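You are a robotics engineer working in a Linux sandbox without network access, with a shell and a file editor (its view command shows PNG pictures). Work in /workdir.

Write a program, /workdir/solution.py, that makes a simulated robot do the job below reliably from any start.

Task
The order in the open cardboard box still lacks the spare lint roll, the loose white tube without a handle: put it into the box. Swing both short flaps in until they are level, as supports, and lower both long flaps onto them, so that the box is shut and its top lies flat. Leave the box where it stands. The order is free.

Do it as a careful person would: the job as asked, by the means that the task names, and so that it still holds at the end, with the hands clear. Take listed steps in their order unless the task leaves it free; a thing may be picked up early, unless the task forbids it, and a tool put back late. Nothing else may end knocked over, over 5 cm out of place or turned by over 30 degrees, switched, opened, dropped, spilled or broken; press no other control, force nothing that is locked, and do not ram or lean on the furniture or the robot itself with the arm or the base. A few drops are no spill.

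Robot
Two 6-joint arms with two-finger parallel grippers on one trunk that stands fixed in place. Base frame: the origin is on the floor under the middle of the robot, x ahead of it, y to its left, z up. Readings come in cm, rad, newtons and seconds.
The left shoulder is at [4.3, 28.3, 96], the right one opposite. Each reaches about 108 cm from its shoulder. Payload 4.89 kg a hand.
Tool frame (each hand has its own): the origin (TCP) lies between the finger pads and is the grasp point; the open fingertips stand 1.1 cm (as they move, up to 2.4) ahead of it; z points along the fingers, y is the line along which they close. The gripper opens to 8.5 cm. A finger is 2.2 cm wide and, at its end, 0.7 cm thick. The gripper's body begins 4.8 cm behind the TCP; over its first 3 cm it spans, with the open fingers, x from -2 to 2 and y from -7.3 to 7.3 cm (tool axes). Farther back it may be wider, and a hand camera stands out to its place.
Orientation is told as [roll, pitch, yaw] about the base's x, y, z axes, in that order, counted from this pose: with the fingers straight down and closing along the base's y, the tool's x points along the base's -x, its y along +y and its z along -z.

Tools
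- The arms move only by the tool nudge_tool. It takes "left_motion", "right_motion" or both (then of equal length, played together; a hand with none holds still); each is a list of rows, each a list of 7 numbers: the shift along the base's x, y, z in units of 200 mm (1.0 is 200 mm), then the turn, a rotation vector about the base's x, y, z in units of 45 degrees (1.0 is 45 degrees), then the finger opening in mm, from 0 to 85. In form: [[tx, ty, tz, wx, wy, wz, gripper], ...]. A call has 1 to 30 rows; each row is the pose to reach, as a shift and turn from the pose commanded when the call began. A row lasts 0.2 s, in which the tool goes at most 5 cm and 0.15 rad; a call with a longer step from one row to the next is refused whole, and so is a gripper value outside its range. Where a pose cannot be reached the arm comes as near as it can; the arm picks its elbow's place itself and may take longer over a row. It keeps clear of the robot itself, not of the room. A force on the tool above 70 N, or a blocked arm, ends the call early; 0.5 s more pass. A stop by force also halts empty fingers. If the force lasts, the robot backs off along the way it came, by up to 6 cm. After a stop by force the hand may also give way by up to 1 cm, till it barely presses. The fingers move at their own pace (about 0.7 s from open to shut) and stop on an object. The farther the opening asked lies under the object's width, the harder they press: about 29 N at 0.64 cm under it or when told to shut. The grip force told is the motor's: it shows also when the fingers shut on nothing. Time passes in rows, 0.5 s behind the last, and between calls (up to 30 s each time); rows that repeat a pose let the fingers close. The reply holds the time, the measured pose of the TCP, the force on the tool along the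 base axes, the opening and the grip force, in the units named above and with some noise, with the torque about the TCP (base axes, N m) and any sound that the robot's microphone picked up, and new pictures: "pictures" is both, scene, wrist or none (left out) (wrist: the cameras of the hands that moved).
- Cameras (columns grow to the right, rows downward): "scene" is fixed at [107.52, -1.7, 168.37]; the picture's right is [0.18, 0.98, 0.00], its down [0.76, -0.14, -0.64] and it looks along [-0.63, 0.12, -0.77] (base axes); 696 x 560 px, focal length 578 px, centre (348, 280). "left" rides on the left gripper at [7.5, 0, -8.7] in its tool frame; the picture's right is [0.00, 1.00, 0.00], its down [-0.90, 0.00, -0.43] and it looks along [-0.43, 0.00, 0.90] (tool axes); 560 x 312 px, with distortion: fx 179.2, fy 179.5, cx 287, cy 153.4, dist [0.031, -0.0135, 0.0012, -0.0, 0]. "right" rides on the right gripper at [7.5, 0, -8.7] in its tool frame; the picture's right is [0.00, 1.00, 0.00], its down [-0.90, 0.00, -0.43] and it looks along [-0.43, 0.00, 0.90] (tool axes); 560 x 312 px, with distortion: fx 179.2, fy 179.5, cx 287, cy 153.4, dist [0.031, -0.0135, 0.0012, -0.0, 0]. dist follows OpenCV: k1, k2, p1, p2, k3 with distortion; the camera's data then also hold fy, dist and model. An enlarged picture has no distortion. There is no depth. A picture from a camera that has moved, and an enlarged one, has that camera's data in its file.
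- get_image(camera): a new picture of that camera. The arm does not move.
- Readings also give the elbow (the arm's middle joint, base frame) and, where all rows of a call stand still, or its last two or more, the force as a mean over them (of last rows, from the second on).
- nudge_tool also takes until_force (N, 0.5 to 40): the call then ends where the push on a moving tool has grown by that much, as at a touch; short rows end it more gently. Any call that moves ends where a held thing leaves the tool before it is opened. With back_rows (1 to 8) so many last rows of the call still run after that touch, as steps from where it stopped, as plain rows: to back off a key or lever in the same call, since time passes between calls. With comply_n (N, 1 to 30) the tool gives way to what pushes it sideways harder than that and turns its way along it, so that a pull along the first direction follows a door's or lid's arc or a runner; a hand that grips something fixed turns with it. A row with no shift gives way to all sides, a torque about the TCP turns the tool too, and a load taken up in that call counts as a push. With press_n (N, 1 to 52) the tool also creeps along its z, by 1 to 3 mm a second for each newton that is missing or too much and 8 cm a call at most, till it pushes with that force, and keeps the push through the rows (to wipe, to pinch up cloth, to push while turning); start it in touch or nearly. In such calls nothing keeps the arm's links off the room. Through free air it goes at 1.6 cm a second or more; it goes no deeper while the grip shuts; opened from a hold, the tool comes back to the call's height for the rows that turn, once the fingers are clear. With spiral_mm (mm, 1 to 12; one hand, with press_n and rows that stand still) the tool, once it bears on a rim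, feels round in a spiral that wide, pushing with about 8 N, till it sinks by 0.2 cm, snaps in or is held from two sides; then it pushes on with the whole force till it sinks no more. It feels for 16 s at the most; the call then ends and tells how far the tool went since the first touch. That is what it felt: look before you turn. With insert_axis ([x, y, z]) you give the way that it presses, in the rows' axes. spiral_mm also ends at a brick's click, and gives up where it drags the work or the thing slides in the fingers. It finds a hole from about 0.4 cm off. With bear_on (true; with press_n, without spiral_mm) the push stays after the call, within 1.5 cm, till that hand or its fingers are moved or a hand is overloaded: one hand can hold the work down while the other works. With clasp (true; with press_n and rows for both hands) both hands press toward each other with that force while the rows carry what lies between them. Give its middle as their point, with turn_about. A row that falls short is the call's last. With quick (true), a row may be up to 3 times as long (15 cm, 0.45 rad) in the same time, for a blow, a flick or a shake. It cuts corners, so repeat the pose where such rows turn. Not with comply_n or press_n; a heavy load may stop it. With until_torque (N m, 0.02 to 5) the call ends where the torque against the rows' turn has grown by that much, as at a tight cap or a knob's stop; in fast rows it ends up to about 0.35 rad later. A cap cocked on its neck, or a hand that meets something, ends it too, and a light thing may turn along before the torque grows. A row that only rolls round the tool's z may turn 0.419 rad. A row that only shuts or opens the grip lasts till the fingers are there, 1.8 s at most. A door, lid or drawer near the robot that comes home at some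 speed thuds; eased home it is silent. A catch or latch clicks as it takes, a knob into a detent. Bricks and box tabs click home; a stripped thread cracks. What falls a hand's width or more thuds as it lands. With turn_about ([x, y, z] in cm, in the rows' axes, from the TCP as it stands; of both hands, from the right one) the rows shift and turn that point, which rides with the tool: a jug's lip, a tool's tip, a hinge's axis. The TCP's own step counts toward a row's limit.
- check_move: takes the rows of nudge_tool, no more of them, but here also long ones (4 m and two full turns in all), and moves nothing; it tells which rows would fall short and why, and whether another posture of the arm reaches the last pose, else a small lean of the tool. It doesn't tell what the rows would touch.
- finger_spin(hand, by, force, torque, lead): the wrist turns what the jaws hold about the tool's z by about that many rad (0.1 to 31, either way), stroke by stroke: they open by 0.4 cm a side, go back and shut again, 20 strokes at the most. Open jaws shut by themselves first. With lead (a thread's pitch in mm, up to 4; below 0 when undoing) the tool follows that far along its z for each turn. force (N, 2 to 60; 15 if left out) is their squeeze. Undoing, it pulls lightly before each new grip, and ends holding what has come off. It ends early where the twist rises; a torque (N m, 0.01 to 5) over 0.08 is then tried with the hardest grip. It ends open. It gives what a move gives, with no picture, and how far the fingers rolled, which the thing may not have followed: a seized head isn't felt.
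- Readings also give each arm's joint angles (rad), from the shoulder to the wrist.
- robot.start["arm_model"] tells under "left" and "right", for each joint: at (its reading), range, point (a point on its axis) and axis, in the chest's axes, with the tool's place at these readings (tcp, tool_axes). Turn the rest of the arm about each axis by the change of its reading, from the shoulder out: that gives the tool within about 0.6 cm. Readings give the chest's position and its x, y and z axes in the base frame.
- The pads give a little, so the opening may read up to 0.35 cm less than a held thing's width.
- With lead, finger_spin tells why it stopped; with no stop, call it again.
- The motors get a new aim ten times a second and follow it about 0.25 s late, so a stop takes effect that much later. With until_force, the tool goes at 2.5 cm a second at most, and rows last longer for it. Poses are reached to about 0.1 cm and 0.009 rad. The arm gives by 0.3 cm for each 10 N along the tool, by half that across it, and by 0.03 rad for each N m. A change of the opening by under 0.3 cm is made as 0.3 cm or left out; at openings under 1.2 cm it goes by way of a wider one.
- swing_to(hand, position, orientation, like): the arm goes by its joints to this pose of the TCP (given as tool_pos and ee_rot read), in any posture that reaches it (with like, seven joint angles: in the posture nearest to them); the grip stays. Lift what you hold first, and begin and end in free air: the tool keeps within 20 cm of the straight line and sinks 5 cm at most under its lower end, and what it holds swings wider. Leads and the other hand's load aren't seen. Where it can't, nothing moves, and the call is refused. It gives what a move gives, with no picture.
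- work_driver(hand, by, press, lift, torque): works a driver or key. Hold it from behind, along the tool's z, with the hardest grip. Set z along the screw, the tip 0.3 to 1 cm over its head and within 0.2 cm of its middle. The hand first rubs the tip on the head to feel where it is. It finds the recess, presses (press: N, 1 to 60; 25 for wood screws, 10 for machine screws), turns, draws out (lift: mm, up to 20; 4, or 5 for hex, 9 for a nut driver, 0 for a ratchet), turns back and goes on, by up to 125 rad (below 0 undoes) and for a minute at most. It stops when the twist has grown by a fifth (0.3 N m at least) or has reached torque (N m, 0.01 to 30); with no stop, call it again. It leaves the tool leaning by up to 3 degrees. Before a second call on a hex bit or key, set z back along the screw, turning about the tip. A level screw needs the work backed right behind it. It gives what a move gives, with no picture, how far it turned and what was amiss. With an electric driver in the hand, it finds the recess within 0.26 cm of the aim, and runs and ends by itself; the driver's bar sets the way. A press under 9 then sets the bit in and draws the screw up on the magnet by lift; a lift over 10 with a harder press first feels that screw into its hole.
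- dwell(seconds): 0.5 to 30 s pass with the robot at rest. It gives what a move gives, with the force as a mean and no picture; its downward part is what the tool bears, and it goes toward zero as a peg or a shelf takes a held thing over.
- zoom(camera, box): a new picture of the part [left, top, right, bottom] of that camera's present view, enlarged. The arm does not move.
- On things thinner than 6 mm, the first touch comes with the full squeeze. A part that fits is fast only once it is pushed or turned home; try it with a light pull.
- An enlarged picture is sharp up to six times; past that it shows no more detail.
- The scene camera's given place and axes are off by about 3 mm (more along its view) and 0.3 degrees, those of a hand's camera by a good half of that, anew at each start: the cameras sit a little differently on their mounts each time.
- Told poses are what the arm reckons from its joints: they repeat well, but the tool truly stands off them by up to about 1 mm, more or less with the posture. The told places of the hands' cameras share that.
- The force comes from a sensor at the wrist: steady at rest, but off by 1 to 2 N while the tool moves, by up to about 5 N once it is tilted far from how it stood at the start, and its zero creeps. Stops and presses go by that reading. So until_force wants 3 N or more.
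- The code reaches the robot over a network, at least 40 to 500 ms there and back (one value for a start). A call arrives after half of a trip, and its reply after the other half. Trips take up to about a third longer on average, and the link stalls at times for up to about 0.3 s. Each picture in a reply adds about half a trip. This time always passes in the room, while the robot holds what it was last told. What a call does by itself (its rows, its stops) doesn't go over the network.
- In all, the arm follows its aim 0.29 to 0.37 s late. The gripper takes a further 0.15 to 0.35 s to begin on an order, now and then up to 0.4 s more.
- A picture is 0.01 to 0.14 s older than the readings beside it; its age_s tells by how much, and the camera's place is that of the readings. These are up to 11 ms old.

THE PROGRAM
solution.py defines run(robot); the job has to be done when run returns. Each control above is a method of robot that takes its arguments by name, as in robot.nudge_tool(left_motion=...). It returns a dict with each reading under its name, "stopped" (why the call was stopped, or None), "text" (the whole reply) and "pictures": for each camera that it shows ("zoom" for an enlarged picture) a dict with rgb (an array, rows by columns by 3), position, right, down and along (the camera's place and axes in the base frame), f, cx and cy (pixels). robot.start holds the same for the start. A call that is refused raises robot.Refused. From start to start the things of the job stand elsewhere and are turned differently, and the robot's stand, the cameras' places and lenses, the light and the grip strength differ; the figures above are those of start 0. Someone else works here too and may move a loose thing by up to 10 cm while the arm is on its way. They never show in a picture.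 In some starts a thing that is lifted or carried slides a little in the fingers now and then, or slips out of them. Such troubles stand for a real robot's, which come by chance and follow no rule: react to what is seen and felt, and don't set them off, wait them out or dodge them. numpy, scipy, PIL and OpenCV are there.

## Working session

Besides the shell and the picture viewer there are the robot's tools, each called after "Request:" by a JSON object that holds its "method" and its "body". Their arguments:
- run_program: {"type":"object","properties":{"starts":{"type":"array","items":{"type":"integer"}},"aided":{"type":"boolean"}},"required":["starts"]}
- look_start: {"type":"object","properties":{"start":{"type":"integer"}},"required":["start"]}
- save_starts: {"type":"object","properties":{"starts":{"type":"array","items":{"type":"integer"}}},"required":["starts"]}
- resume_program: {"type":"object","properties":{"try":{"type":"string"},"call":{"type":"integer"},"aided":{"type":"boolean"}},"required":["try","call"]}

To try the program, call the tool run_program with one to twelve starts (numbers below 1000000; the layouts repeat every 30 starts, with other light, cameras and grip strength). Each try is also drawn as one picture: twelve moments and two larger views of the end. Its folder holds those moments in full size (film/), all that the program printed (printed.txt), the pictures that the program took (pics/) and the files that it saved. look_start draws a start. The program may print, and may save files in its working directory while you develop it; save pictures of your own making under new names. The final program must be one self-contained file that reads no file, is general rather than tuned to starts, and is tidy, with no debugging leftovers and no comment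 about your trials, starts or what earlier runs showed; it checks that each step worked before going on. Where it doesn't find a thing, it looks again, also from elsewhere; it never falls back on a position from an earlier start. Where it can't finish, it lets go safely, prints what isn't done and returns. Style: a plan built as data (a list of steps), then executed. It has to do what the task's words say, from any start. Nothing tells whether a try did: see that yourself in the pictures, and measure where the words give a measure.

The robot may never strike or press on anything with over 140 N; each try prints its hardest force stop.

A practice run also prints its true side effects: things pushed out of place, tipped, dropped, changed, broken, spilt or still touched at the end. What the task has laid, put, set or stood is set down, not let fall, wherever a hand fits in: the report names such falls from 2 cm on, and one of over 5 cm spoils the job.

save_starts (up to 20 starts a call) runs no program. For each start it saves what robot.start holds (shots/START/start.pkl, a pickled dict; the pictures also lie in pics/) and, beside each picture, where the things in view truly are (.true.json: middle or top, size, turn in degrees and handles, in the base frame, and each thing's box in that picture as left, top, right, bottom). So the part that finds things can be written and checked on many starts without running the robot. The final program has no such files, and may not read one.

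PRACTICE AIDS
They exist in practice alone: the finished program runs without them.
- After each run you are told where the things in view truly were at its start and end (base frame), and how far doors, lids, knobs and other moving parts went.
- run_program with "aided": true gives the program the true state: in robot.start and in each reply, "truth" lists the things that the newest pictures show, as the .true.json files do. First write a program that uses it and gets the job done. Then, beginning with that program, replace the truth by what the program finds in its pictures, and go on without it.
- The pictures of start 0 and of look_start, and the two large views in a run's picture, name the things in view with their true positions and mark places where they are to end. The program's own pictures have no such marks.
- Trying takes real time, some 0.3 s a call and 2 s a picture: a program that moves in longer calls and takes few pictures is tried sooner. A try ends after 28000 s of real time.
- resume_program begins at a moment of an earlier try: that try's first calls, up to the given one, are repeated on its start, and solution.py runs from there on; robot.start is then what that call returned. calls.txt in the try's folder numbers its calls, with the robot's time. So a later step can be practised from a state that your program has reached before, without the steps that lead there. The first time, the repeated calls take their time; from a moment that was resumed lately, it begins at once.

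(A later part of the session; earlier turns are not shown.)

Request:
{"method": "run_program", "body": {"starts": [31,32,34,35,36,37,38,39,40,41]}}

```text
start 31: the program ran to its end; ended at 198 s after 69 calls; force stops 0; side effects: none; picture: runs/008_start31/film.png
truly, at the start (base frame, cm): spare lint roll middle [73.6, -33.3, 79.0], turned 13.0 degrees; dispatch carton left flap middle [64.0, 33.2, 102.5], turned to 7.0 degrees (shut -90.0, open 60.0); dispatch carton right flap middle [64.0, -8.9, 102.6], turned to 5.0 degrees (shut -90.0, open 60.0); dispatch carton back flap middle [80.2, 12.0, 103.0], turned to 4.0 degrees (shut -90.0, open 60.0); dispatch carton front flap middle [47.5, 12.0, 103.0], turned to 6.0 degrees (shut -90.0, open 60.0)
truly, at the end (base frame, cm): dispatch carton left flap middle [64.0, 24.3, 94.8], turned to -90.0 degrees (shut -90.0, open 60.0); dispatch carton right flap middle [64.0, -0.4, 94.8], turned to -90.0 degrees (shut -90.0, open 60.0); dispatch carton back flap middle [71.9, 12.0, 95.2], turned to -90.0 degrees (shut -90.0, open 60.0); dispatch carton front flap middle [56.1, 12.0, 95.2], turned to -90.0 degrees (shut -90.0, open 60.0)
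truly, parts that move: dispatch carton left flap turns from -90 (shut) to 60 (open) degrees: 7 at the start, -90 to 7 on the way, -90 at the end; dispatch carton right flap turns from -90 (shut) to 60 (open) degrees: 5 at the start, -90 to 5 on the way, -90 at the end; dispatch carton back flap turns from -90 (shut) to 60 (open) degrees: 4 at the start, -90 to 4 on the way, -90 at the end; dispatch carton front flap turns from -90 (shut) to 60 (open) degrees: 6 at the start, -90 to 6.1 on the way, -90 at the end; kitchen scale tare button slides from 0 (shut) to 2 (open) mm: -0 at the start, -0 to -0 on the way, -0 at the end
Done: the roll is in the carton and all four flaps lie level.

start 32: the program ran to its end; ended at 198 s after 68 calls; force stops 0; side effects: none; picture: runs/008_start32/film.png
truly, at the start (base frame, cm): spare lint roll middle [66.7, -49.3, 79.0], turned 160.0 degrees; carton top [59.0, 7.0, 74.6], turned -90.0 degrees; dispatch carton left flap middle [59.0, 28.1, 102.5], turned to 7.0 degrees (shut -90.0, open 60.0); dispatch carton right flap middle [59.0, -13.9, 102.6], turned to 5.0 degrees (shut -90.0, open 60.0); dispatch carton back flap middle [75.2, 7.0, 103.0], turned to 4.0 degrees (shut -90.0, open 60.0); dispatch carton front flap middle [42.5, 7.0, 103.0], turned to 6.0 degrees (shut -90.0, open 60.0)
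truly, at the end (base frame, cm): dispatch carton left flap middle [59.0, 19.3, 94.8], turned to -90.0 degrees (shut -90.0, open 60.0); dispatch carton right flap middle [59.0, -5.4, 94.8], turned to -90.0 degrees (shut -90.0, open 60.0); dispatch carton back flap middle [66.9, 7.0, 95.2], turned to -90.0 degrees (shut -90.0, open 60.0); dispatch carton front flap middle [51.1, 7.0, 95.2], turned to -90.0 degrees (shut -90.0, open 60.0)
truly, parts that move: dispatch carton left flap turns from -90 (shut) to 60 (open) degrees: 7 at the start, -90 to 7 on the way, -90 at the end; dispatch carton right flap turns from -90 (shut) to 60 (open) degrees: 5 at the start, -90 to 5 on the way, -90 at the end; dispatch carton back flap turns from -90 (shut) to 60 (open) degrees: 4 at the start, -90 to 4 on the way, -90 at the end; dispatch carton front flap turns from -90 (shut) to 60 (open) degrees: 6 at the start, -90 to 6.1 on the way, -90 at the end; kitchen scale tare button slides from 0 (shut) to 2 (open) mm: -0 at the start, -0 to -0 on the way, -0 at the end
Done: the roll is in the carton and all four flaps lie level.

start 34: the program ran to its end; ended at 186 s after 68 calls; force stops 0; side effects: none; picture: runs/008_start34/film.png
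truly, at the start (base frame, cm): spare lint roll middle [56.8, -27.2, 79.0], turned -41.0 degrees; dispatch carton left flap middle [64.0, 28.2, 102.5], turned to 7.0 degrees (shut -90.0, open 60.0); dispatch carton right flap middle [64.0, -13.9, 102.6], turned to 5.0 degrees (shut -90.0, open 60.0); dispatch carton back flap middle [80.2, 7.0, 103.0], turned to 4.0 degrees (shut -90.0, open 60.0); dispatch carton front flap middle [47.5, 7.0, 103.0], turned to 6.0 degrees (shut -90.0, open 60.0)
truly, at the end (base frame, cm): dispatch carton left flap middle [64.0, 19.3, 94.8], turned to -90.0 degrees (shut -90.0, open 60.0); dispatch carton right flap middle [64.0, -5.4, 94.8], turned to -90.0 degrees (shut -90.0, open 60.0); dispatch carton back flap middle [71.9, 7.0, 95.2], turned to -90.0 degrees (shut -90.0, open 60.0); dispatch carton front flap middle [56.1, 7.0, 95.2], turned to -90.0 degrees (shut -90.0, open 60.0)
truly, parts that move: dispatch carton left flap turns from -90 (shut) to 60 (open) degrees: 7 at the start, -90 to 7 on the way, -90 at the end; dispatch carton right flap turns from -90 (shut) to 60 (open) degrees: 5 at the start, -90 to 5 on the way, -90 at the end; dispatch carton back flap turns from -90 (shut) to 60 (open) degrees: 4 at the start, -90 to 4 on the way, -90 at the end; dispatch carton front flap turns from -90 (shut) to 60 (open) degrees: 6 at the start, -90 to 6.1 on the way, -90 at the end; kitchen scale tare button slides from 0 (shut) to 2 (open) mm: -0 at the start, -0 to -0 on the way, -0 at the end
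Done: the roll is in the carton and all four flaps lie level.

start 35: the program ran to its end; ended at 226 s after 76 calls; force stops 0; side effects: none; picture: runs/008_start35/film.png
truly, at the start (base frame, cm): spare lint roll middle [71.4, -53.0, 79.0], turned 157.0 degrees; carton top [64.0, 12.0, 74.6], turned -90.0 degrees; dispatch carton left flap middle [64.0, 33.1, 102.5], turned to 7.0 degrees (shut -90.0, open 60.0); dispatch carton right flap middle [64.0, -8.9, 102.6], turned to 5.0 degrees (shut -90.0, open 60.0); dispatch carton back flap middle [80.2, 12.0, 103.0], turned to 4.0 degrees (shut -90.0, open 60.0); dispatch carton front flap middle [47.5, 12.0, 103.0], turned to 6.0 degrees (shut -90.0, open 60.0)
truly, at the end (base frame, cm): dispatch carton left flap middle [64.0, 24.3, 94.8], turned to -90.0 degrees (shut -90.0, open 60.0); dispatch carton right flap middle [64.0, -0.4, 94.8], turned to -90.0 degrees (shut -90.0, open 60.0); dispatch carton back flap middle [71.9, 12.0, 95.2], turned to -90.0 degrees (shut -90.0, open 60.0); dispatch carton front flap middle [56.1, 12.0, 95.2], turned to -90.0 degrees (shut -90.0, open 60.0)
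truly, parts that move: dispatch carton left flap turns from -90 (shut) to 60 (open) degrees: 7 at the start, -90 to 7 on the way, -90 at the end; dispatch carton right flap turns from -90 (shut) to 60 (open) degrees: 5 at the start, -90 to 5 on the way, -90 at the end; dispatch carton back flap turns from -90 (shut) to 60 (open) degrees: 4 at the start, -90 to 4 on the way, -90 at the end; dispatch carton front flap turns from -90 (shut) to 60 (open) degrees: 6 at the start, -90 to 6.1 on the way, -90 at the end; kitchen scale tare button slides from 0 (shut) to 2 (open) mm: -0 at the start, -0 to -0 on the way, -0 at the end
Done: the roll is in the carton and all four flaps lie level.

start 36: the program ran to its end; ended at 207 s after 69 calls; force stops 0; side effects: none; picture: runs/008_start36/film.png
truly, at the start (base frame, cm): spare lint roll middle [56.2, -45.8, 79.0], turned -71.0 degrees; carton top [64.0, 12.0, 74.6], turned -90.0 degrees; dispatch carton left flap middle [64.0, 33.2, 102.5], turned to 7.0 degrees (shut -90.0, open 60.0); dispatch carton right flap middle [64.0, -8.9, 102.6], turned to 5.0 degrees (shut -90.0, open 60.0); dispatch carton back flap middle [80.2, 12.0, 103.0], turned to 4.0 degrees (shut -90.0, open 60.0); dispatch carton front flap middle [47.5, 12.0, 103.0], turned to 6.0 degrees (shut -90.0, open 60.0)
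truly, at the end (base frame, cm): dispatch carton left flap middle [64.0, 24.3, 94.8], turned to -90.0 degrees (shut -90.0, open 60.0); dispatch carton right flap middle [64.0, -0.4, 94.8], turned to -90.0 degrees (shut -90.0, open 60.0); dispatch carton back flap middle [71.9, 12.0, 95.2], turned to -90.0 degrees (shut -90.0, open 60.0); dispatch carton front flap middle [56.1, 12.0, 95.2], turned to -90.0 degrees (shut -90.0, open 60.0)
truly, parts that move: dispatch carton left flap turns from -90 (shut) to 60 (open) degrees: 7 at the start, -90 to 7 on the way, -90 at the end; dispatch carton right flap turns from -90 (shut) to 60 (open) degrees: 5 at the start, -90 to 5 on the way, -90 at the end; dispatch carton back flap turns from -90 (shut) to 60 (open) degrees: 4 at the start, -90 to 4 on the way, -90 at the end; dispatch carton front flap turns from -90 (shut) to 60 (open) degrees: 6 at the start, -90 to 6.1 on the way, -90 at the end; kitchen scale tare button slides from 0 (shut) to 2 (open) mm: -0 at the start, -0 to -0 on the way, -0 at the end
Done: the roll is in the carton and all four flaps lie level.

start 37: the program ran to its end; ended at 199 s after 69 calls; force stops 0; side effects: none; picture: runs/008_start37/film.png
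truly, at the start (base frame, cm): spare lint roll middle [69.3, -43.3, 79.0], turned 76.0 degrees; carton top [59.0, 7.0, 74.6], turned -90.0 degrees; dispatch carton left flap middle [59.0, 28.2, 102.5], turned to 7.0 degrees (shut -90.0, open 60.0); dispatch carton right flap middle [59.0, -13.9, 102.6], turned to 5.0 degrees (shut -90.0, open 60.0); dispatch carton back flap middle [75.2, 7.0, 103.0], turned to 4.0 degrees (shut -90.0, open 60.0); dispatch carton front flap middle [42.5, 7.0, 103.0], turned to 6.0 degrees (shut -90.0, open 60.0)
truly, at the end (base frame, cm): dispatch carton left flap middle [59.0, 19.3, 94.8], turned to -90.0 degrees (shut -90.0, open 60.0); dispatch carton right flap middle [59.0, -5.4, 94.8], turned to -90.0 degrees (shut -90.0, open 60.0); dispatch carton back flap middle [66.9, 7.0, 95.2], turned to -90.0 degrees (shut -90.0, open 60.0); dispatch carton front flap middle [51.1, 7.0, 95.2], turned to -90.0 degrees (shut -90.0, open 60.0)
truly, parts that move: dispatch carton left flap turns from -90 (shut) to 60 (open) degrees: 7 at the start, -90 to 7 on the way, -90 at the end; dispatch carton right flap turns from -90 (shut) to 60 (open) degrees: 5 at the start, -90 to 5 on the way, -90 at the end; dispatch carton back flap turns from -90 (shut) to 60 (open) degrees: 4 at the start, -90 to 4 on the way, -90 at the end; dispatch carton front flap turns from -90 (shut) to 60 (open) degrees: 6 at the start, -90 to 6.1 on the way, -90 at the end; kitchen scale tare button slides from 0 (shut) to 2 (open) mm: -0 at the start, -0 to -0 on the way, -0 at the end
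Done: the roll is in the carton and all four flaps lie level.

start 38: the program ran to its end; ended at 192 s after 69 calls; force stops 0; side effects: none; picture: runs/008_start38/film.png
truly, at the start (base frame, cm): spare lint roll middle [62.4, -53.6, 79.0], turned -9.0 degrees; carton top [59.0, 12.0, 74.6], turned -90.0 degrees; dispatch carton left flap middle [59.0, 33.1, 102.5], turned to 7.0 degrees (shut -90.0, open 60.0); dispatch carton right flap middle [59.0, -8.9, 102.6], turned to 5.0 degrees (shut -90.0, open 60.0); dispatch carton back flap middle [75.2, 12.0, 103.0], turned to 4.0 degrees (shut -90.0, open 60.0); dispatch carton front flap middle [42.5, 12.0, 103.0], turned to 6.0 degrees (shut -90.0, open 60.0)
truly, at the end (base frame, cm): dispatch carton left flap middle [59.0, 24.3, 94.8], turned to -90.0 degrees (shut -90.0, open 60.0); dispatch carton right flap middle [59.0, -0.4, 94.8], turned to -90.0 degrees (shut -90.0, open 60.0); dispatch carton back flap middle [66.9, 12.0, 95.2], turned to -90.0 degrees (shut -90.0, open 60.0); dispatch carton front flap middle [51.1, 12.0, 95.2], turned to -90.0 degrees (shut -90.0, open 60.0)
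truly, parts that move: dispatch carton left flap turns from -90 (shut) to 60 (open) degrees: 7 at the start, -90 to 7 on the way, -90 at the end; dispatch carton right flap turns from -90 (shut) to 60 (open) degrees: 5 at the start, -90 to 5 on the way, -90 at the end; dispatch carton back flap turns from -90 (shut) to 60 (open) degrees: 4 at the start, -90 to 4 on the way, -90 at the end; dispatch carton front flap turns from -90 (shut) to 60 (open) degrees: 6 at the start, -90 to 6.1 on the way, -90 at the end; kitchen scale tare button slides from 0 (shut) to 2 (open) mm: -0 at the start, -0 to -0 on the way, -0 at the end
Done: the roll is in the carton and all four flaps lie level.

start 39: the program ran to its end; ended at 188 s after 69 calls; force stops 0; side effects: none; picture: runs/008_start39/film.png
truly, at the start (base frame, cm): spare lint roll middle [52.4, -22.0, 79.0], turned -35.0 degrees; carton top [59.0, 17.0, 74.6], turned -90.0 degrees; dispatch carton left flap middle [59.0, 38.1, 102.5], turned to 7.0 degrees (shut -90.0, open 60.0); dispatch carton right flap middle [59.0, -3.9, 102.6], turned to 5.0 degrees (shut -90.0, open 60.0); dispatch carton back flap middle [75.2, 17.0, 103.0], turned to 4.0 degrees (shut -90.0, open 60.0); dispatch carton front flap middle [42.5, 17.0, 103.0], turned to 6.0 degrees (shut -90.0, open 60.0)
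truly, at the end (base frame, cm): dispatch carton left flap middle [59.0, 29.3, 94.8], turned to -90.0 degrees (shut -90.0, open 60.0); dispatch carton right flap middle [59.0, 4.6, 94.8], turned to -90.0 degrees (shut -90.0, open 60.0); dispatch carton back flap middle [66.9, 17.0, 95.2], turned to -90.0 degrees (shut -90.0, open 60.0); dispatch carton front flap middle [51.1, 17.0, 95.2], turned to -90.0 degrees (shut -90.0, open 60.0)
truly, parts that move: dispatch carton left flap turns from -90 (shut) to 60 (open) degrees: 7 at the start, -90 to 7 on the way, -90 at the end; dispatch carton right flap turns from -90 (shut) to 60 (open) degrees: 5 at the start, -90 to 5 on the way, -90 at the end; dispatch carton back flap turns from -90 (shut) to 60 (open) degrees: 4 at the start, -90 to 4 on the way, -90 at the end; dispatch carton front flap turns from -90 (shut) to 60 (open) degrees: 6 at the start, -90 to 6.1 on the way, -90 at the end; kitchen scale tare button slides from 0 (shut) to 2 (open) mm: -0 at the start, -0 to -0 on the way, -0 at the end
Done: the roll is in the carton and all four flaps lie level.

start 40: the program ran to its end; ended at 191 s after 68 calls; force stops 0; side effects: none; picture: runs/008_start40/film.png
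truly, at the start (base frame, cm): spare lint roll middle [60.8, -43.2, 79.0], turned -31.0 degrees; carton top [59.0, 7.0, 74.6], turned -90.0 degrees; dispatch carton left flap middle [59.0, 28.2, 102.5], turned to 7.0 degrees (shut -90.0, open 60.0); dispatch carton right flap middle [59.0, -13.9, 102.6], turned to 5.0 degrees (shut -90.0, open 60.0); dispatch carton back flap middle [75.2, 7.0, 103.0], turned to 4.0 degrees (shut -90.0, open 60.0); dispatch carton front flap middle [42.5, 7.0, 103.0], turned to 6.0 degrees (shut -90.0, open 60.0)
truly, at the end (base frame, cm): dispatch carton left flap middle [59.0, 19.3, 94.8], turned to -90.0 degrees (shut -90.0, open 60.0); dispatch carton right flap middle [59.0, -5.4, 94.8], turned to -90.0 degrees (shut -90.0, open 60.0); dispatch carton back flap middle [66.9, 7.0, 95.2], turned to -90.0 degrees (shut -90.0, open 60.0); dispatch carton front flap middle [51.1, 7.0, 95.2], turned to -90.0 degrees (shut -90.0, open 60.0)
truly, parts that move: dispatch carton left flap turns from -90 (shut) to 60 (open) degrees: 7 at the start, -90 to 7 on the way, -90 at the end; dispatch carton right flap turns from -90 (shut) to 60 (open) degrees: 5 at the start, -90 to 5 on the way, -90 at the end; dispatch carton back flap turns from -90 (shut) to 60 (open) degrees: 4 at the start, -90 to 4 on the way, -90 at the end; dispatch carton front flap turns from -90 (shut) to 60 (open) degrees: 6 at the start, -90 to 6.1 on the way, -90 at the end; kitchen scale tare button slides from 0 (shut) to 2 (open) mm: -0 at the start, -0 to -0 on the way, -0 at the end
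Done: the roll is in the carton and all four flaps lie level.

start 41: the program ran to its end; ended at 196 s after 68 calls; force stops 0; side effects: none; picture: runs/008_start41/film.png
truly, at the start (base frame, cm): spare lint roll middle [73.8, -35.5, 79.0], turned -61.0 degrees; carton top [59.0, 17.0, 74.6], turned -90.0 degrees; dispatch carton left flap middle [59.0, 38.1, 102.5], turned to 7.0 degrees (shut -90.0, open 60.0); dispatch carton right flap middle [59.0, -3.9, 102.6], turned to 5.0 degrees (shut -90.0, open 60.0); dispatch carton back flap middle [75.2, 17.0, 103.0], turned to 4.0 degrees (shut -90.0, open 60.0); dispatch carton front flap middle [42.5, 17.0, 103.0], turned to 6.0 degrees (shut -90.0, open 60.0)
truly, at the end (base frame, cm): dispatch carton left flap middle [59.0, 29.3, 94.8], turned to -90.0 degrees (shut -90.0, open 60.0); dispatch carton right flap middle [59.0, 4.6, 94.8], turned to -90.0 degrees (shut -90.0, open 60.0); dispatch carton back flap middle [66.9, 17.0, 95.2], turned to -90.0 degrees (shut -90.0, open 60.0); dispatch carton front flap middle [51.1, 17.0, 95.2], turned to -90.0 degrees (shut -90.0, open 60.0)
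truly, parts that move: dispatch carton left flap turns from -90 (shut) to 60 (open) degrees: 7 at the start, -90 to 7 on the way, -90 at the end; dispatch carton right flap turns from -90 (shut) to 60 (open) degrees: 5 at the start, -90 to 5 on the way, -90 at the end; dispatch carton back flap turns from -90 (shut) to 60 (open) degrees: 4 at the start, -90 to 4 on the way, -90 at the end; dispatch carton front flap turns from -90 (shut) to 60 (open) degrees: 6 at the start, -90 to 6.1 on the way, -90 at the end; kitchen scale tare button slides from 0 (shut) to 2 (open) mm: -0 at the start, -0 to -0 on the way, -0 at the end
Done: the roll is in the carton and all four flaps lie level.
```

```bash
cd /workdir && cat runs/008_start35/out.txt; for i in 31 32 34 36 37 38 39 40 41; do echo == $i; grep '^!' runs/008_start$i/out.txt; grep -A1 -B3 '^deliver' runs/008_start$i/out.txt | grep -E 'cands|deliver'; done
```

```text
     cands [('U', 0.81, [71.8, -53.3, 78.6]), ('L', 0.68, [85.1, 66.1, 76.9]), ('L', 0.49, [45.0, 73.2, 76.5])]
search t 10.1 n 7  -> Roll(centre=array([ 71.8, -53.3,  78.6]), axis=array([0., 0., 1.])) 
!   push_flap 10 36.5 heard thud
push_flap t 39.6 n 12 (3,) -> True [ 63.9  12.1  95.2   0.1  31.3  40.6  21.3  15.2   3.7   7.3   5.6 -90. ]
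inspect_carton t 42.9 n 16  -> None [ 63.9  12.1  95.2   0.1  31.3  40.6  21.3  15.2   4.    8.    6.  -90. ]
     cands [('U', 0.83, [71.8, -53.3, 78.5]), ('L', 0.72, [85.9, 66.6, 75.8]), ('L', 0.49, [45.1, 73.4, 76.1])]
search t 42.9 n 19  -> Roll(centre=array([ 71.8, -53.3,  78.5]), axis=array([0., 0., 1.])) 
     cands [('U', 0.97, [71.4, -52.9, 78.9]), ('L', 0.61, [85.5, -46.9, 76.2]), ('L', 0.48, [85.5, -42.3, 75.8])]
look_near t 58.3 n 21  -> Roll(centre=array([ 71.4, -52.9,  78.9]), axis=array([0., 0., 1.])) 
     cands [('U', 0.97, [71.5, -52.9, 78.7]), ('L', 0.51, [85.9, -46.7, 76.5]), ('U', 0.46, [85.9, -49.6, 79.7])]
look_near t 64.8 n 23  -> Roll(centre=array([ 71.5, -52.9,  78.7]), axis=array([0., 0., 1.])) 
     cands [('U', 0.89, [71.6, -52.9, 78.6]), ('L', 0.66, [74.1, -53.8, 77.2]), ('L', 0.44, [65.3, -61.8, 77.3])]
look_near t 70.1 n 25  -> Roll(centre=array([ 71.6, -52.9,  78.6]), axis=array([0., 0., 1.])) 
take t 74.0 n 26  -> Roll(centre=array([ 71.5, -52.9,  78.7]), axis=array([0., 0., 1.])) 
     cands [('U', 0.69, [69.9, 16.2, 80.5]), ('L', 0.51, [51.5, 17.9, 77.8]), ('L', 0.48, [75.6, 18.0, 77.7])]
look_near t 110.0 n 37  -> Roll(centre=array([69.9, 16.2, 80.5]), axis=array([0., 0., 1.])) 
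deliver t 114.0 n 38  -> (True, True) 
push_flap t 131.3 n 45 (1,) -> False [ 63.9  12.1  95.2   0.1  31.3  40.6  21.3  15.2   6.    8.    6.  -90. ]
inspect_carton t 134.1 n 49  -> None [ 63.9  12.1  95.2   0.1  31.3  40.6  21.3  15.2   4.    2.    6.  -90. ]
push_flap t 160.0 n 54 (1,) -> True [ 63.9  12.1  95.2   0.1  31.3  40.6  21.3  15.2   4.  -90.    6.  -90. ]
inspect_carton t 163.2 n 58  -> None [ 63.9  12.1  95.2   0.1  31.3  40.6  21.3  15.2   6.  -90.    6.  -90. ]
push_flap t 190.9 n 63 (0,) -> True [ 63.9  12.1  95.1   0.1  31.3  40.6  21.3  15.2 -90.  -90.    6.  -90. ]
inspect_carton t 194.5 n 67  -> None [ 63.9  12.1  95.1   0.1  31.3  40.6  21.3  15.2 -90.  -90.    6.  -90. ]
!   push_flap 70 217.1 heard thud
push_flap t 219.9 n 72 (2,) -> True [ 63.9  12.1  95.1   0.1  31.3  40.6  21.3  15.2 -90.  -90.  -90.  -90. ]
inspect_carton t 223.6 n 76  -> None [ 63.9  12.1  95.1   0.1  31.3  40.6  21.3  15.2 -90.  -90.  -90.  -90. ]
== 31
     cands [('U', 0.69, [69.5, 16.1, 80.8]), ('L', 0.53, [51.6, 24.3, 77.7]), ('L', 0.52, [51.8, 17.7, 78.5])]
deliver t 108.4 n 38  -> (True, True) 
== 32
     cands [('U', 0.68, [63.6, 14.0, 80.9]), ('L', 0.53, [70.2, 20.0, 78.2]), ('L', 0.53, [46.7, 13.1, 79.1])]
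deliver t 105.4 n 37  -> (True, True) 
== 34
     cands [('U', 0.68, [70.1, 11.6, 80.9]), ('L', 0.52, [51.4, 13.0, 78.7]), ('L', 0.51, [51.5, 5.1, 79.1])]
deliver t 99.3 n 37  -> (True, True) 
== 36
     cands [('U', 0.66, [69.8, 16.5, 80.5]), ('L', 0.48, [51.6, 18.0, 78.0]), ('L', 0.48, [75.5, 17.9, 78.0])]
deliver t 113.3 n 38  -> (True, True) 
== 37
     cands [('U', 0.7, [62.9, 13.0, 80.5]), ('L', 0.56, [69.6, 12.8, 79.3]), ('L', 0.46, [70.1, 4.5, 78.5])]
deliver t 108.3 n 38  -> (True, True) 
== 38
!   push_flap 10 35.6 heard thud
     cands [('U', 0.73, [64.2, 17.3, 80.4]), ('L', 0.51, [70.6, 19.1, 77.6]), ('L', 0.48, [70.1, 6.4, 78.2])]
deliver t 105.0 n 38  -> (True, True) 
== 39
!   push_flap 45 126.1 heard thud
!   push_flap 63 181.7 heard thud
     cands [('U', 0.71, [64.1, 22.2, 80.9]), ('L', 0.54, [70.6, 11.4, 78.3]), ('L', 0.49, [67.3, 8.0, 78.5])]
deliver t 101.6 n 38  -> (True, True) 
== 40
!   push_flap 44 128.3 heard thud
     cands [('U', 0.65, [62.5, 13.4, 81.6]), ('L', 0.52, [69.7, 12.8, 79.1]), ('L', 0.49, [46.5, 12.8, 79.2])]
deliver t 103.4 n 37  -> (True, True) 
== 41
!   push_flap 62 188.6 heard thud
     cands [('U', 0.73, [64.7, 21.6, 80.5]), ('L', 0.53, [70.7, 11.1, 78.0]), ('L', 0.53, [70.7, 23.5, 78.3])]
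deliver t 104.8 n 37  -> (True, True) 
```

View /workdir/runs/008_start35/film.png

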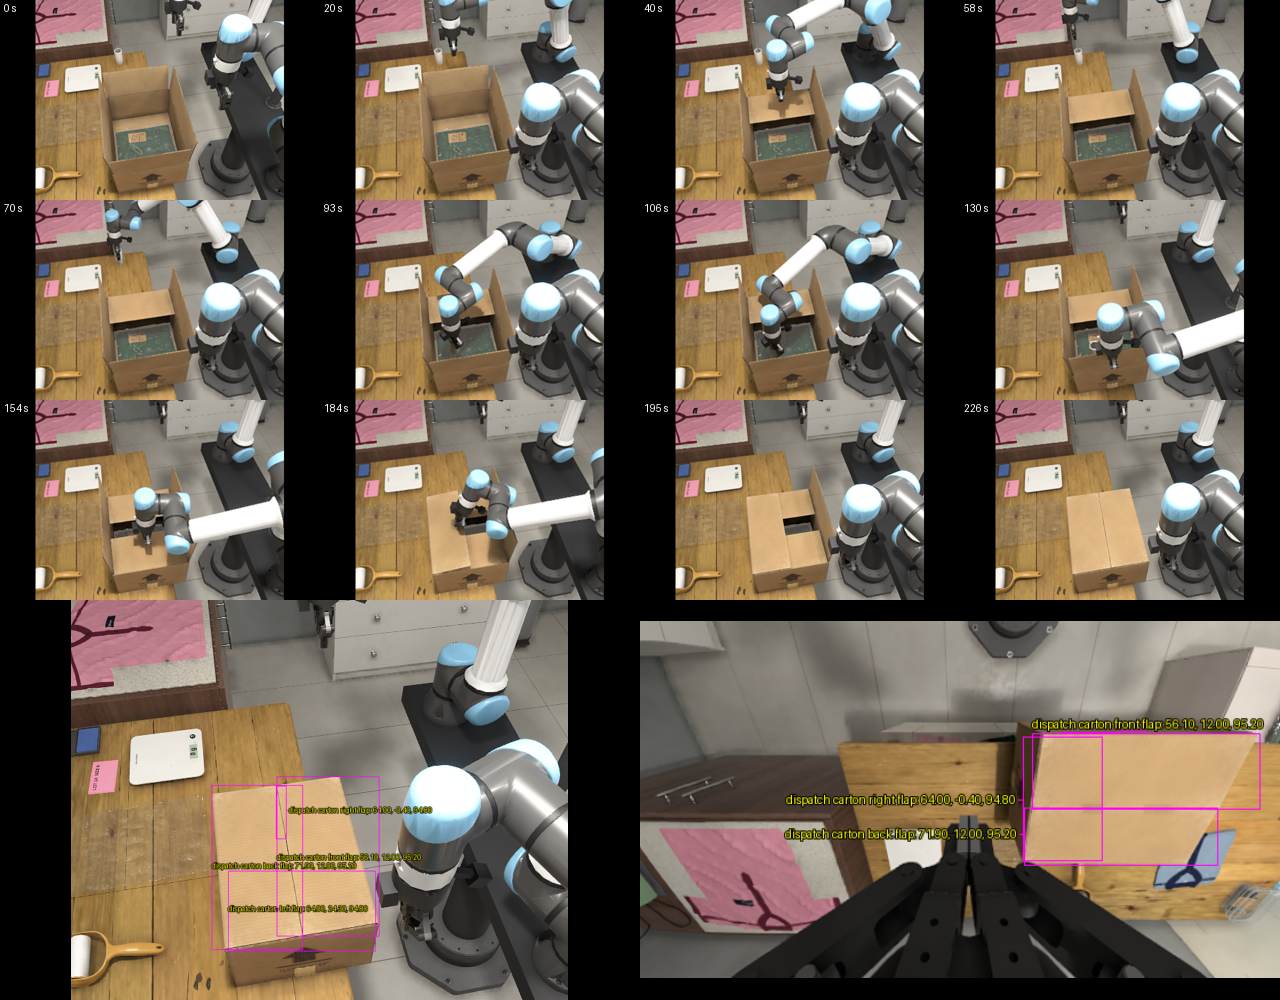

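```bash
cd /workdir && ls runs/008_start35; sed -n 40,56p runs/008_start35/calls.txt | cut -c1-400
```

```text
calls.txt
film
film.png
log.pkl
out.txt
pics
printed.txt
solution.py
40 117.9 s get_image
41 118.6 s get_image
42 119.2 s get_image
43 123.9 s nudge_tool
44 129.9 s nudge_tool
45 131.3 s nudge_tool
46 134.1 s nudge_tool
47 134.5 s get_image
48 135.2 s get_image
49 135.8 s get_image
50 140.6 s nudge_tool
51 153.7 s nudge_tool
52 156.8 s nudge_tool
53 158.3 s nudge_tool
54 160.0 s nudge_tool
55 163.2 s nudge_tool
56 163.6 s get_image
```

Request:
{"method": "run_program", "body": {"starts": [42,43,44,45,46,48,49,63,77,107]}}

```text
start 42: the program ran to its end; ended at 372 s after 148 calls; force stops 0; side effects: none; picture: runs/009_start42/film.png
truly, at the start (base frame, cm): spare lint roll middle [63.9, -39.1, 79.0], turned 134.0 degrees; carton top [59.0, 12.0, 74.6], turned -90.0 degrees; dispatch carton left flap middle [59.0, 33.1, 102.5], turned to 7.0 degrees (shut -90.0, open 60.0); dispatch carton right flap middle [59.0, -8.9, 102.6], turned to 5.0 degrees (shut -90.0, open 60.0); dispatch carton back flap middle [75.2, 12.0, 103.0], turned to 4.0 degrees (shut -90.0, open 60.0); dispatch carton front flap middle [42.5, 12.0, 103.0], turned to 6.0 degrees (shut -90.0, open 60.0)
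truly, at the end (base frame, cm): dispatch carton left flap middle [59.0, 24.3, 94.8], turned to -90.0 degrees (shut -90.0, open 60.0); dispatch carton right flap middle [59.0, -0.4, 94.8], turned to -90.0 degrees (shut -90.0, open 60.0); dispatch carton back flap middle [66.9, 12.0, 95.2], turned to -90.0 degrees (shut -90.0, open 60.0); dispatch carton front flap middle [51.1, 12.0, 95.2], turned to -90.0 degrees (shut -90.0, open 60.0)
truly, parts that move: dispatch carton left flap turns from -90 (shut) to 60 (open) degrees: 7 at the start, -90 to 7 on the way, -90 at the end; dispatch carton right flap turns from -90 (shut) to 60 (open) degrees: 5 at the start, -90 to 5 on the way, -90 at the end; dispatch carton back flap turns from -90 (shut) to 60 (open) degrees: 4 at the start, -90 to 4 on the way, -90 at the end; dispatch carton front flap turns from -90 (shut) to 60 (open) degrees: 6 at the start, -90 to 6.1 on the way, -90 at the end; kitchen scale tare button slides from 0 (shut) to 2 (open) mm: -0 at the start, -0 to -0 on the way, -0 at the end
Done: the roll is in the carton and all four flaps lie level.

start 43: the program ran to its end; ended at 185 s after 68 calls; force stops 0; side effects: none; picture: runs/009_start43/film.png
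truly, at the start (base frame, cm): spare lint roll middle [54.0, -36.0, 79.0], turned -41.0 degrees; carton top [59.0, 12.0, 74.6], turned -90.0 degrees; dispatch carton left flap middle [59.0, 33.1, 102.5], turned to 7.0 degrees (shut -90.0, open 60.0); dispatch carton right flap middle [59.0, -8.9, 102.6], turned to 5.0 degrees (shut -90.0, open 60.0); dispatch carton back flap middle [75.2, 12.0, 103.0], turned to 4.0 degrees (shut -90.0, open 60.0); dispatch carton front flap middle [42.5, 12.0, 103.0], turned to 6.0 degrees (shut -90.0, open 60.0)
truly, at the end (base frame, cm): dispatch carton left flap middle [59.0, 24.3, 94.8], turned to -90.0 degrees (shut -90.0, open 60.0); dispatch carton right flap middle [59.0, -0.4, 94.8], turned to -90.0 degrees (shut -90.0, open 60.0); dispatch carton back flap middle [66.9, 12.0, 95.2], turned to -90.0 degrees (shut -90.0, open 60.0); dispatch carton front flap middle [51.1, 12.0, 95.2], turned to -90.0 degrees (shut -90.0, open 60.0)
truly, parts that move: dispatch carton left flap turns from -90 (shut) to 60 (open) degrees: 7 at the start, -90 to 7 on the way, -90 at the end; dispatch carton right flap turns from -90 (shut) to 60 (open) degrees: 5 at the start, -90 to 5 on the way, -90 at the end; dispatch carton back flap turns from -90 (shut) to 60 (open) degrees: 4 at the start, -90 to 4 on the way, -90 at the end; dispatch carton front flap turns from -90 (shut) to 60 (open) degrees: 6 at the start, -90 to 6.1 on the way, -90 at the end; kitchen scale tare button slides from 0 (shut) to 2 (open) mm: -0 at the start, -0 to -0 on the way, -0 at the end
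Done: the roll is in the carton and all four flaps lie level.

start 44: the program ran to its end; ended at 88 s after 32 calls; force stops 0; side effects: none; picture: runs/009_start44/film.png
truly, at the start (base frame, cm): spare lint roll middle [74.9, -32.3, 79.0], turned 157.0 degrees; dispatch carton left flap middle [64.0, 33.1, 102.5], turned to 7.0 degrees (shut -90.0, open 60.0); dispatch carton right flap middle [64.0, -8.9, 102.6], turned to 5.0 degrees (shut -90.0, open 60.0); dispatch carton back flap middle [80.2, 12.0, 103.0], turned to 4.0 degrees (shut -90.0, open 60.0); dispatch carton front flap middle [47.5, 12.0, 103.0], turned to 6.0 degrees (shut -90.0, open 60.0)
truly, at the end (base frame, cm): spare lint roll middle [74.9, -32.4, 79.0], turned 158.0 degrees; carton top [64.0, 12.0, 74.6], turned -90.0 degrees; dispatch carton left flap middle [64.0, 33.1, 102.5], turned to 7.0 degrees (shut -90.0, open 60.0); dispatch carton right flap middle [64.0, -0.4, 94.8], turned to -90.0 degrees (shut -90.0, open 60.0); dispatch carton back flap middle [80.2, 12.0, 103.0], turned to 4.0 degrees (shut -90.0, open 60.0); dispatch carton front flap middle [47.5, 12.0, 103.0], turned to 6.0 degrees (shut -90.0, open 60.0)
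truly, parts that move: dispatch carton left flap turns from -90 (shut) to 60 (open) degrees: 7 at the start, 7 to 7 on the way, 7 at the end; dispatch carton right flap turns from -90 (shut) to 60 (open) degrees: 5 at the start, -90 to 5 on the way, -90 at the end; dispatch carton back flap turns from -90 (shut) to 60 (open) degrees: 4 at the start, 4 to 4 on the way, 4 at the end; dispatch carton front flap turns from -90 (shut) to 60 (open) degrees: 6 at the start, 6 to 6 on the way, 6 at the end; kitchen scale tare button slides from 0 (shut) to 2 (open) mm: -0 at the start, -0 to -0 on the way, -0 at the end
Stopped: the arm does not fit into the carton.
Not done: put the roll into the carton; look the carton over; swing in the other short flap; lower the far long flap; lower the near long flap; move the hands clear

start 45: the program ran to its end; ended at 189 s after 69 calls; force stops 0; side effects: none; picture: runs/009_start45/film.png
truly, at the start (base frame, cm): spare lint roll middle [62.9, -31.3, 79.0], turned 118.0 degrees; carton top [59.0, 12.0, 74.6], turned -90.0 degrees; dispatch carton left flap middle [59.0, 33.1, 102.5], turned to 7.0 degrees (shut -90.0, open 60.0); dispatch carton right flap middle [59.0, -8.9, 102.6], turned to 5.0 degrees (shut -90.0, open 60.0); dispatch carton back flap middle [75.2, 12.0, 103.0], turned to 4.0 degrees (shut -90.0, open 60.0); dispatch carton front flap middle [42.5, 12.0, 103.0], turned to 6.0 degrees (shut -90.0, open 60.0)
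truly, at the end (base frame, cm): dispatch carton left flap middle [59.0, 24.3, 94.8], turned to -90.0 degrees (shut -90.0, open 60.0); dispatch carton right flap middle [59.0, -0.4, 94.8], turned to -90.0 degrees (shut -90.0, open 60.0); dispatch carton back flap middle [66.9, 12.0, 95.2], turned to -90.0 degrees (shut -90.0, open 60.0); dispatch carton front flap middle [51.1, 12.0, 95.2], turned to -90.0 degrees (shut -90.0, open 60.0)
truly, parts that move: dispatch carton left flap turns from -90 (shut) to 60 (open) degrees: 7 at the start, -90 to 7 on the way, -90 at the end; dispatch carton right flap turns from -90 (shut) to 60 (open) degrees: 5 at the start, -90 to 5 on the way, -90 at the end; dispatch carton back flap turns from -90 (shut) to 60 (open) degrees: 4 at the start, -90 to 4 on the way, -90 at the end; dispatch carton front flap turns from -90 (shut) to 60 (open) degrees: 6 at the start, -90 to 6.1 on the way, -90 at the end
Done: the roll is in the carton and all four flaps lie level.

start 46: the program ran to its end; ended at 216 s after 69 calls; force stops 0; side effects: none; picture: runs/009_start46/film.png
truly, at the start (base frame, cm): spare lint roll middle [59.7, -41.8, 79.0], turned -97.0 degrees; carton top [64.0, 12.0, 74.6], turned -90.0 degrees; dispatch carton left flap middle [64.0, 33.1, 102.5], turned to 7.0 degrees (shut -90.0, open 60.0); dispatch carton right flap middle [64.0, -8.9, 102.6], turned to 5.0 degrees (shut -90.0, open 60.0); dispatch carton back flap middle [80.2, 12.0, 103.0], turned to 4.0 degrees (shut -90.0, open 60.0); dispatch carton front flap middle [47.5, 12.0, 103.0], turned to 6.0 degrees (shut -90.0, open 60.0)
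truly, at the end (base frame, cm): dispatch carton left flap middle [64.0, 24.3, 94.8], turned to -90.0 degrees (shut -90.0, open 60.0); dispatch carton right flap middle [64.0, -0.4, 94.8], turned to -90.0 degrees (shut -90.0, open 60.0); dispatch carton back flap middle [71.9, 12.0, 95.2], turned to -90.0 degrees (shut -90.0, open 60.0); dispatch carton front flap middle [56.1, 12.0, 95.2], turned to -90.0 degrees (shut -90.0, open 60.0)
truly, parts that move: dispatch carton left flap turns from -90 (shut) to 60 (open) degrees: 7 at the start, -90 to 7 on the way, -90 at the end; dispatch carton right flap turns from -90 (shut) to 60 (open) degrees: 5 at the start, -90 to 5 on the way, -90 at the end; dispatch carton back flap turns from -90 (shut) to 60 (open) degrees: 4 at the start, -90 to 4 on the way, -90 at the end; dispatch carton front flap turns from -90 (shut) to 60 (open) degrees: 6 at the start, -90 to 6.1 on the way, -90 at the end; kitchen scale tare button slides from 0 (shut) to 2 (open) mm: -0 at the start, -0 to -0 on the way, -0 at the end
Done: the roll is in the carton and all four flaps lie level.

start 48: the program ran to its end; ended at 188 s after 69 calls; force stops 0; side effects: none; picture: runs/009_start48/film.png
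truly, at the start (base frame, cm): spare lint roll middle [60.6, -22.4, 79.0], turned -56.0 degrees; dispatch carton left flap middle [64.0, 33.1, 102.5], turned to 7.0 degrees (shut -90.0, open 60.0); dispatch carton right flap middle [64.0, -8.9, 102.6], turned to 5.0 degrees (shut -90.0, open 60.0); dispatch carton back flap middle [80.2, 12.0, 103.0], turned to 4.0 degrees (shut -90.0, open 60.0); dispatch carton front flap middle [47.5, 12.0, 103.0], turned to 6.0 degrees (shut -90.0, open 60.0)
truly, at the end (base frame, cm): dispatch carton left flap middle [64.0, 24.3, 94.8], turned to -90.0 degrees (shut -90.0, open 60.0); dispatch carton right flap middle [64.0, -0.4, 94.8], turned to -90.0 degrees (shut -90.0, open 60.0); dispatch carton back flap middle [71.9, 12.0, 95.2], turned to -90.0 degrees (shut -90.0, open 60.0); dispatch carton front flap middle [56.1, 12.0, 95.2], turned to -90.0 degrees (shut -90.0, open 60.0)
truly, parts that move: dispatch carton left flap turns from -90 (shut) to 60 (open) degrees: 7 at the start, -90 to 7 on the way, -90 at the end; dispatch carton right flap turns from -90 (shut) to 60 (open) degrees: 5 at the start, -90 to 5 on the way, -90 at the end; dispatch carton back flap turns from -90 (shut) to 60 (open) degrees: 4 at the start, -90 to 4 on the way, -90 at the end; dispatch carton front flap turns from -90 (shut) to 60 (open) degrees: 6 at the start, -90 to 6.1 on the way, -90 at the end
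Done: the roll is in the carton and all four flaps lie level.

start 49: the program ran to its end; ended at 201 s after 76 calls; force stops 0; side effects: none; picture: runs/009_start49/film.png
truly, at the start (base frame, cm): spare lint roll middle [73.1, -26.7, 79.0], turned 135.0 degrees; carton top [64.0, 7.0, 74.6], turned -90.0 degrees; dispatch carton left flap middle [64.0, 28.2, 102.5], turned to 7.0 degrees (shut -90.0, open 60.0); dispatch carton right flap middle [64.0, -13.9, 102.6], turned to 5.0 degrees (shut -90.0, open 60.0); dispatch carton back flap middle [80.2, 7.0, 103.0], turned to 4.0 degrees (shut -90.0, open 60.0); dispatch carton front flap middle [47.5, 7.0, 103.0], turned to 6.0 degrees (shut -90.0, open 60.0)
truly, at the end (base frame, cm): dispatch carton left flap middle [64.0, 19.4, 94.8], turned to -90.0 degrees (shut -90.0, open 60.0); dispatch carton right flap middle [64.0, -5.3, 94.8], turned to -90.0 degrees (shut -90.0, open 60.0); dispatch carton back flap middle [71.9, 7.0, 95.2], turned to -90.0 degrees (shut -90.0, open 60.0); dispatch carton front flap middle [56.1, 7.0, 95.2], turned to -90.0 degrees (shut -90.0, open 60.0)
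truly, parts that move: dispatch carton left flap turns from -90 (shut) to 60 (open) degrees: 7 at the start, -90 to 7 on the way, -90 at the end; dispatch carton right flap turns from -90 (shut) to 60 (open) degrees: 5 at the start, -90 to 5 on the way, -90 at the end; dispatch carton back flap turns from -90 (shut) to 60 (open) degrees: 4 at the start, -90 to 4 on the way, -90 at the end; dispatch carton front flap turns from -90 (shut) to 60 (open) degrees: 6 at the start, -90 to 6.1 on the way, -90 at the end; kitchen scale tare button slides from 0 (shut) to 2 (open) mm: -0 at the start, -0 to -0 on the way, -0 at the end
Done: the roll is in the carton and all four flaps lie level.

start 63: the program ran to its end; ended at 274 s after 102 calls; force stops 0; side effects: none; picture: runs/009_start63/film.png
truly, at the start (base frame, cm): spare lint roll middle [64.9, -48.1, 79.0], turned 175.0 degrees; carton top [59.0, 17.0, 74.6], turned -90.0 degrees; dispatch carton left flap middle [59.0, 38.1, 102.5], turned to 7.0 degrees (shut -90.0, open 60.0); dispatch carton right flap middle [59.0, -3.9, 102.6], turned to 5.0 degrees (shut -90.0, open 60.0); dispatch carton back flap middle [75.2, 17.0, 103.0], turned to 4.0 degrees (shut -90.0, open 60.0); dispatch carton front flap middle [42.5, 17.0, 103.0], turned to 6.0 degrees (shut -90.0, open 60.0)
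truly, at the end (base frame, cm): dispatch carton left flap middle [59.0, 29.3, 94.8], turned to -90.0 degrees (shut -90.0, open 60.0); dispatch carton right flap middle [59.0, 4.6, 94.8], turned to -90.0 degrees (shut -90.0, open 60.0); dispatch carton back flap middle [66.9, 17.0, 95.2], turned to -90.0 degrees (shut -90.0, open 60.0); dispatch carton front flap middle [51.1, 17.0, 95.2], turned to -90.0 degrees (shut -90.0, open 60.0)
truly, parts that move: dispatch carton left flap turns from -90 (shut) to 60 (open) degrees: 7 at the start, -90 to 7 on the way, -90 at the end; dispatch carton right flap turns from -90 (shut) to 60 (open) degrees: 5 at the start, -90 to 5 on the way, -90 at the end; dispatch carton back flap turns from -90 (shut) to 60 (open) degrees: 4 at the start, -90 to 4 on the way, -90 at the end; dispatch carton front flap turns from -90 (shut) to 60 (open) degrees: 6 at the start, -90 to 6.1 on the way, -90 at the end; kitchen scale tare button slides from 0 (shut) to 2 (open) mm: -0 at the start, -0 to -0 on the way, -0 at the end
Done: the roll is in the carton and all four flaps lie level.

start 77: the program ran to its end; ended at 201 s after 76 calls; force stops 0; side effects: none; picture: runs/009_start77/film.png
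truly, at the start (base frame, cm): spare lint roll middle [64.8, -45.6, 79.0], turned -97.0 degrees; carton top [59.0, 12.0, 74.6], turned -90.0 degrees; dispatch carton left flap middle [59.0, 33.1, 102.5], turned to 7.0 degrees (shut -90.0, open 60.0); dispatch carton right flap middle [59.0, -8.9, 102.6], turned to 5.0 degrees (shut -90.0, open 60.0); dispatch carton back flap middle [75.2, 12.0, 103.0], turned to 4.0 degrees (shut -90.0, open 60.0); dispatch carton front flap middle [42.5, 12.0, 103.0], turned to 6.0 degrees (shut -90.0, open 60.0)
truly, at the end (base frame, cm): dispatch carton left flap middle [59.0, 24.3, 94.8], turned to -90.0 degrees (shut -90.0, open 60.0); dispatch carton right flap middle [59.0, -0.4, 94.8], turned to -90.0 degrees (shut -90.0, open 60.0); dispatch carton back flap middle [66.9, 12.0, 95.2], turned to -90.0 degrees (shut -90.0, open 60.0); dispatch carton front flap middle [51.1, 12.0, 95.2], turned to -90.0 degrees (shut -90.0, open 60.0)
truly, parts that move: dispatch carton left flap turns from -90 (shut) to 60 (open) degrees: 7 at the start, -90 to 7 on the way, -90 at the end; dispatch carton right flap turns from -90 (shut) to 60 (open) degrees: 5 at the start, -90 to 5 on the way, -90 at the end; dispatch carton back flap turns from -90 (shut) to 60 (open) degrees: 4 at the start, -90 to 4 on the way, -90 at the end; dispatch carton front flap turns from -90 (shut) to 60 (open) degrees: 6 at the start, -90 to 6.1 on the way, -90 at the end; kitchen scale tare button slides from 0 (shut) to 2 (open) mm: -0 at the start, -0 to -0 on the way, -0 at the end
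Done: the roll is in the carton and all four flaps lie level.

start 107: the program ran to its end; ended at 197 s after 68 calls; force stops 0; side effects: none; picture: runs/009_start107/film.png
truly, at the start (base frame, cm): spare lint roll middle [64.8, -45.6, 79.0], turned -97.0 degrees; carton top [59.0, 12.0, 74.6], turned -90.0 degrees; dispatch carton left flap middle [59.0, 33.1, 102.5], turned to 7.0 degrees (shut -90.0, open 60.0); dispatch carton right flap middle [59.0, -8.9, 102.6], turned to 5.0 degrees (shut -90.0, open 60.0); dispatch carton back flap middle [75.2, 12.0, 103.0], turned to 4.0 degrees (shut -90.0, open 60.0); dispatch carton front flap middle [42.5, 12.0, 103.0], turned to 6.0 degrees (shut -90.0, open 60.0)
truly, at the end (base frame, cm): dispatch carton left flap middle [59.0, 24.3, 94.8], turned to -90.0 degrees (shut -90.0, open 60.0); dispatch carton right flap middle [59.0, -0.4, 94.8], turned to -90.0 degrees (shut -90.0, open 60.0); dispatch carton back flap middle [66.9, 12.0, 95.2], turned to -90.0 degrees (shut -90.0, open 60.0); dispatch carton front flap middle [51.1, 12.0, 95.2], turned to -90.0 degrees (shut -90.0, open 60.0)
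truly, parts that move: dispatch carton left flap turns from -90 (shut) to 60 (open) degrees: 7 at the start, -90 to 7 on the way, -90 at the end; dispatch carton right flap turns from -90 (shut) to 60 (open) degrees: 5 at the start, -90 to 5 on the way, -90 at the end; dispatch carton back flap turns from -90 (shut) to 60 (open) degrees: 4 at the start, -90 to 4 on the way, -90 at the end; dispatch carton front flap turns from -90 (shut) to 60 (open) degrees: 6 at the start, -90 to 6.1 on the way, -90 at the end; kitchen scale tare button slides from 0 (shut) to 2 (open) mm: -0 at the start, -0 to -0 on the way, -0 at the end
Done: the roll is in the carton and all four flaps lie level.
```

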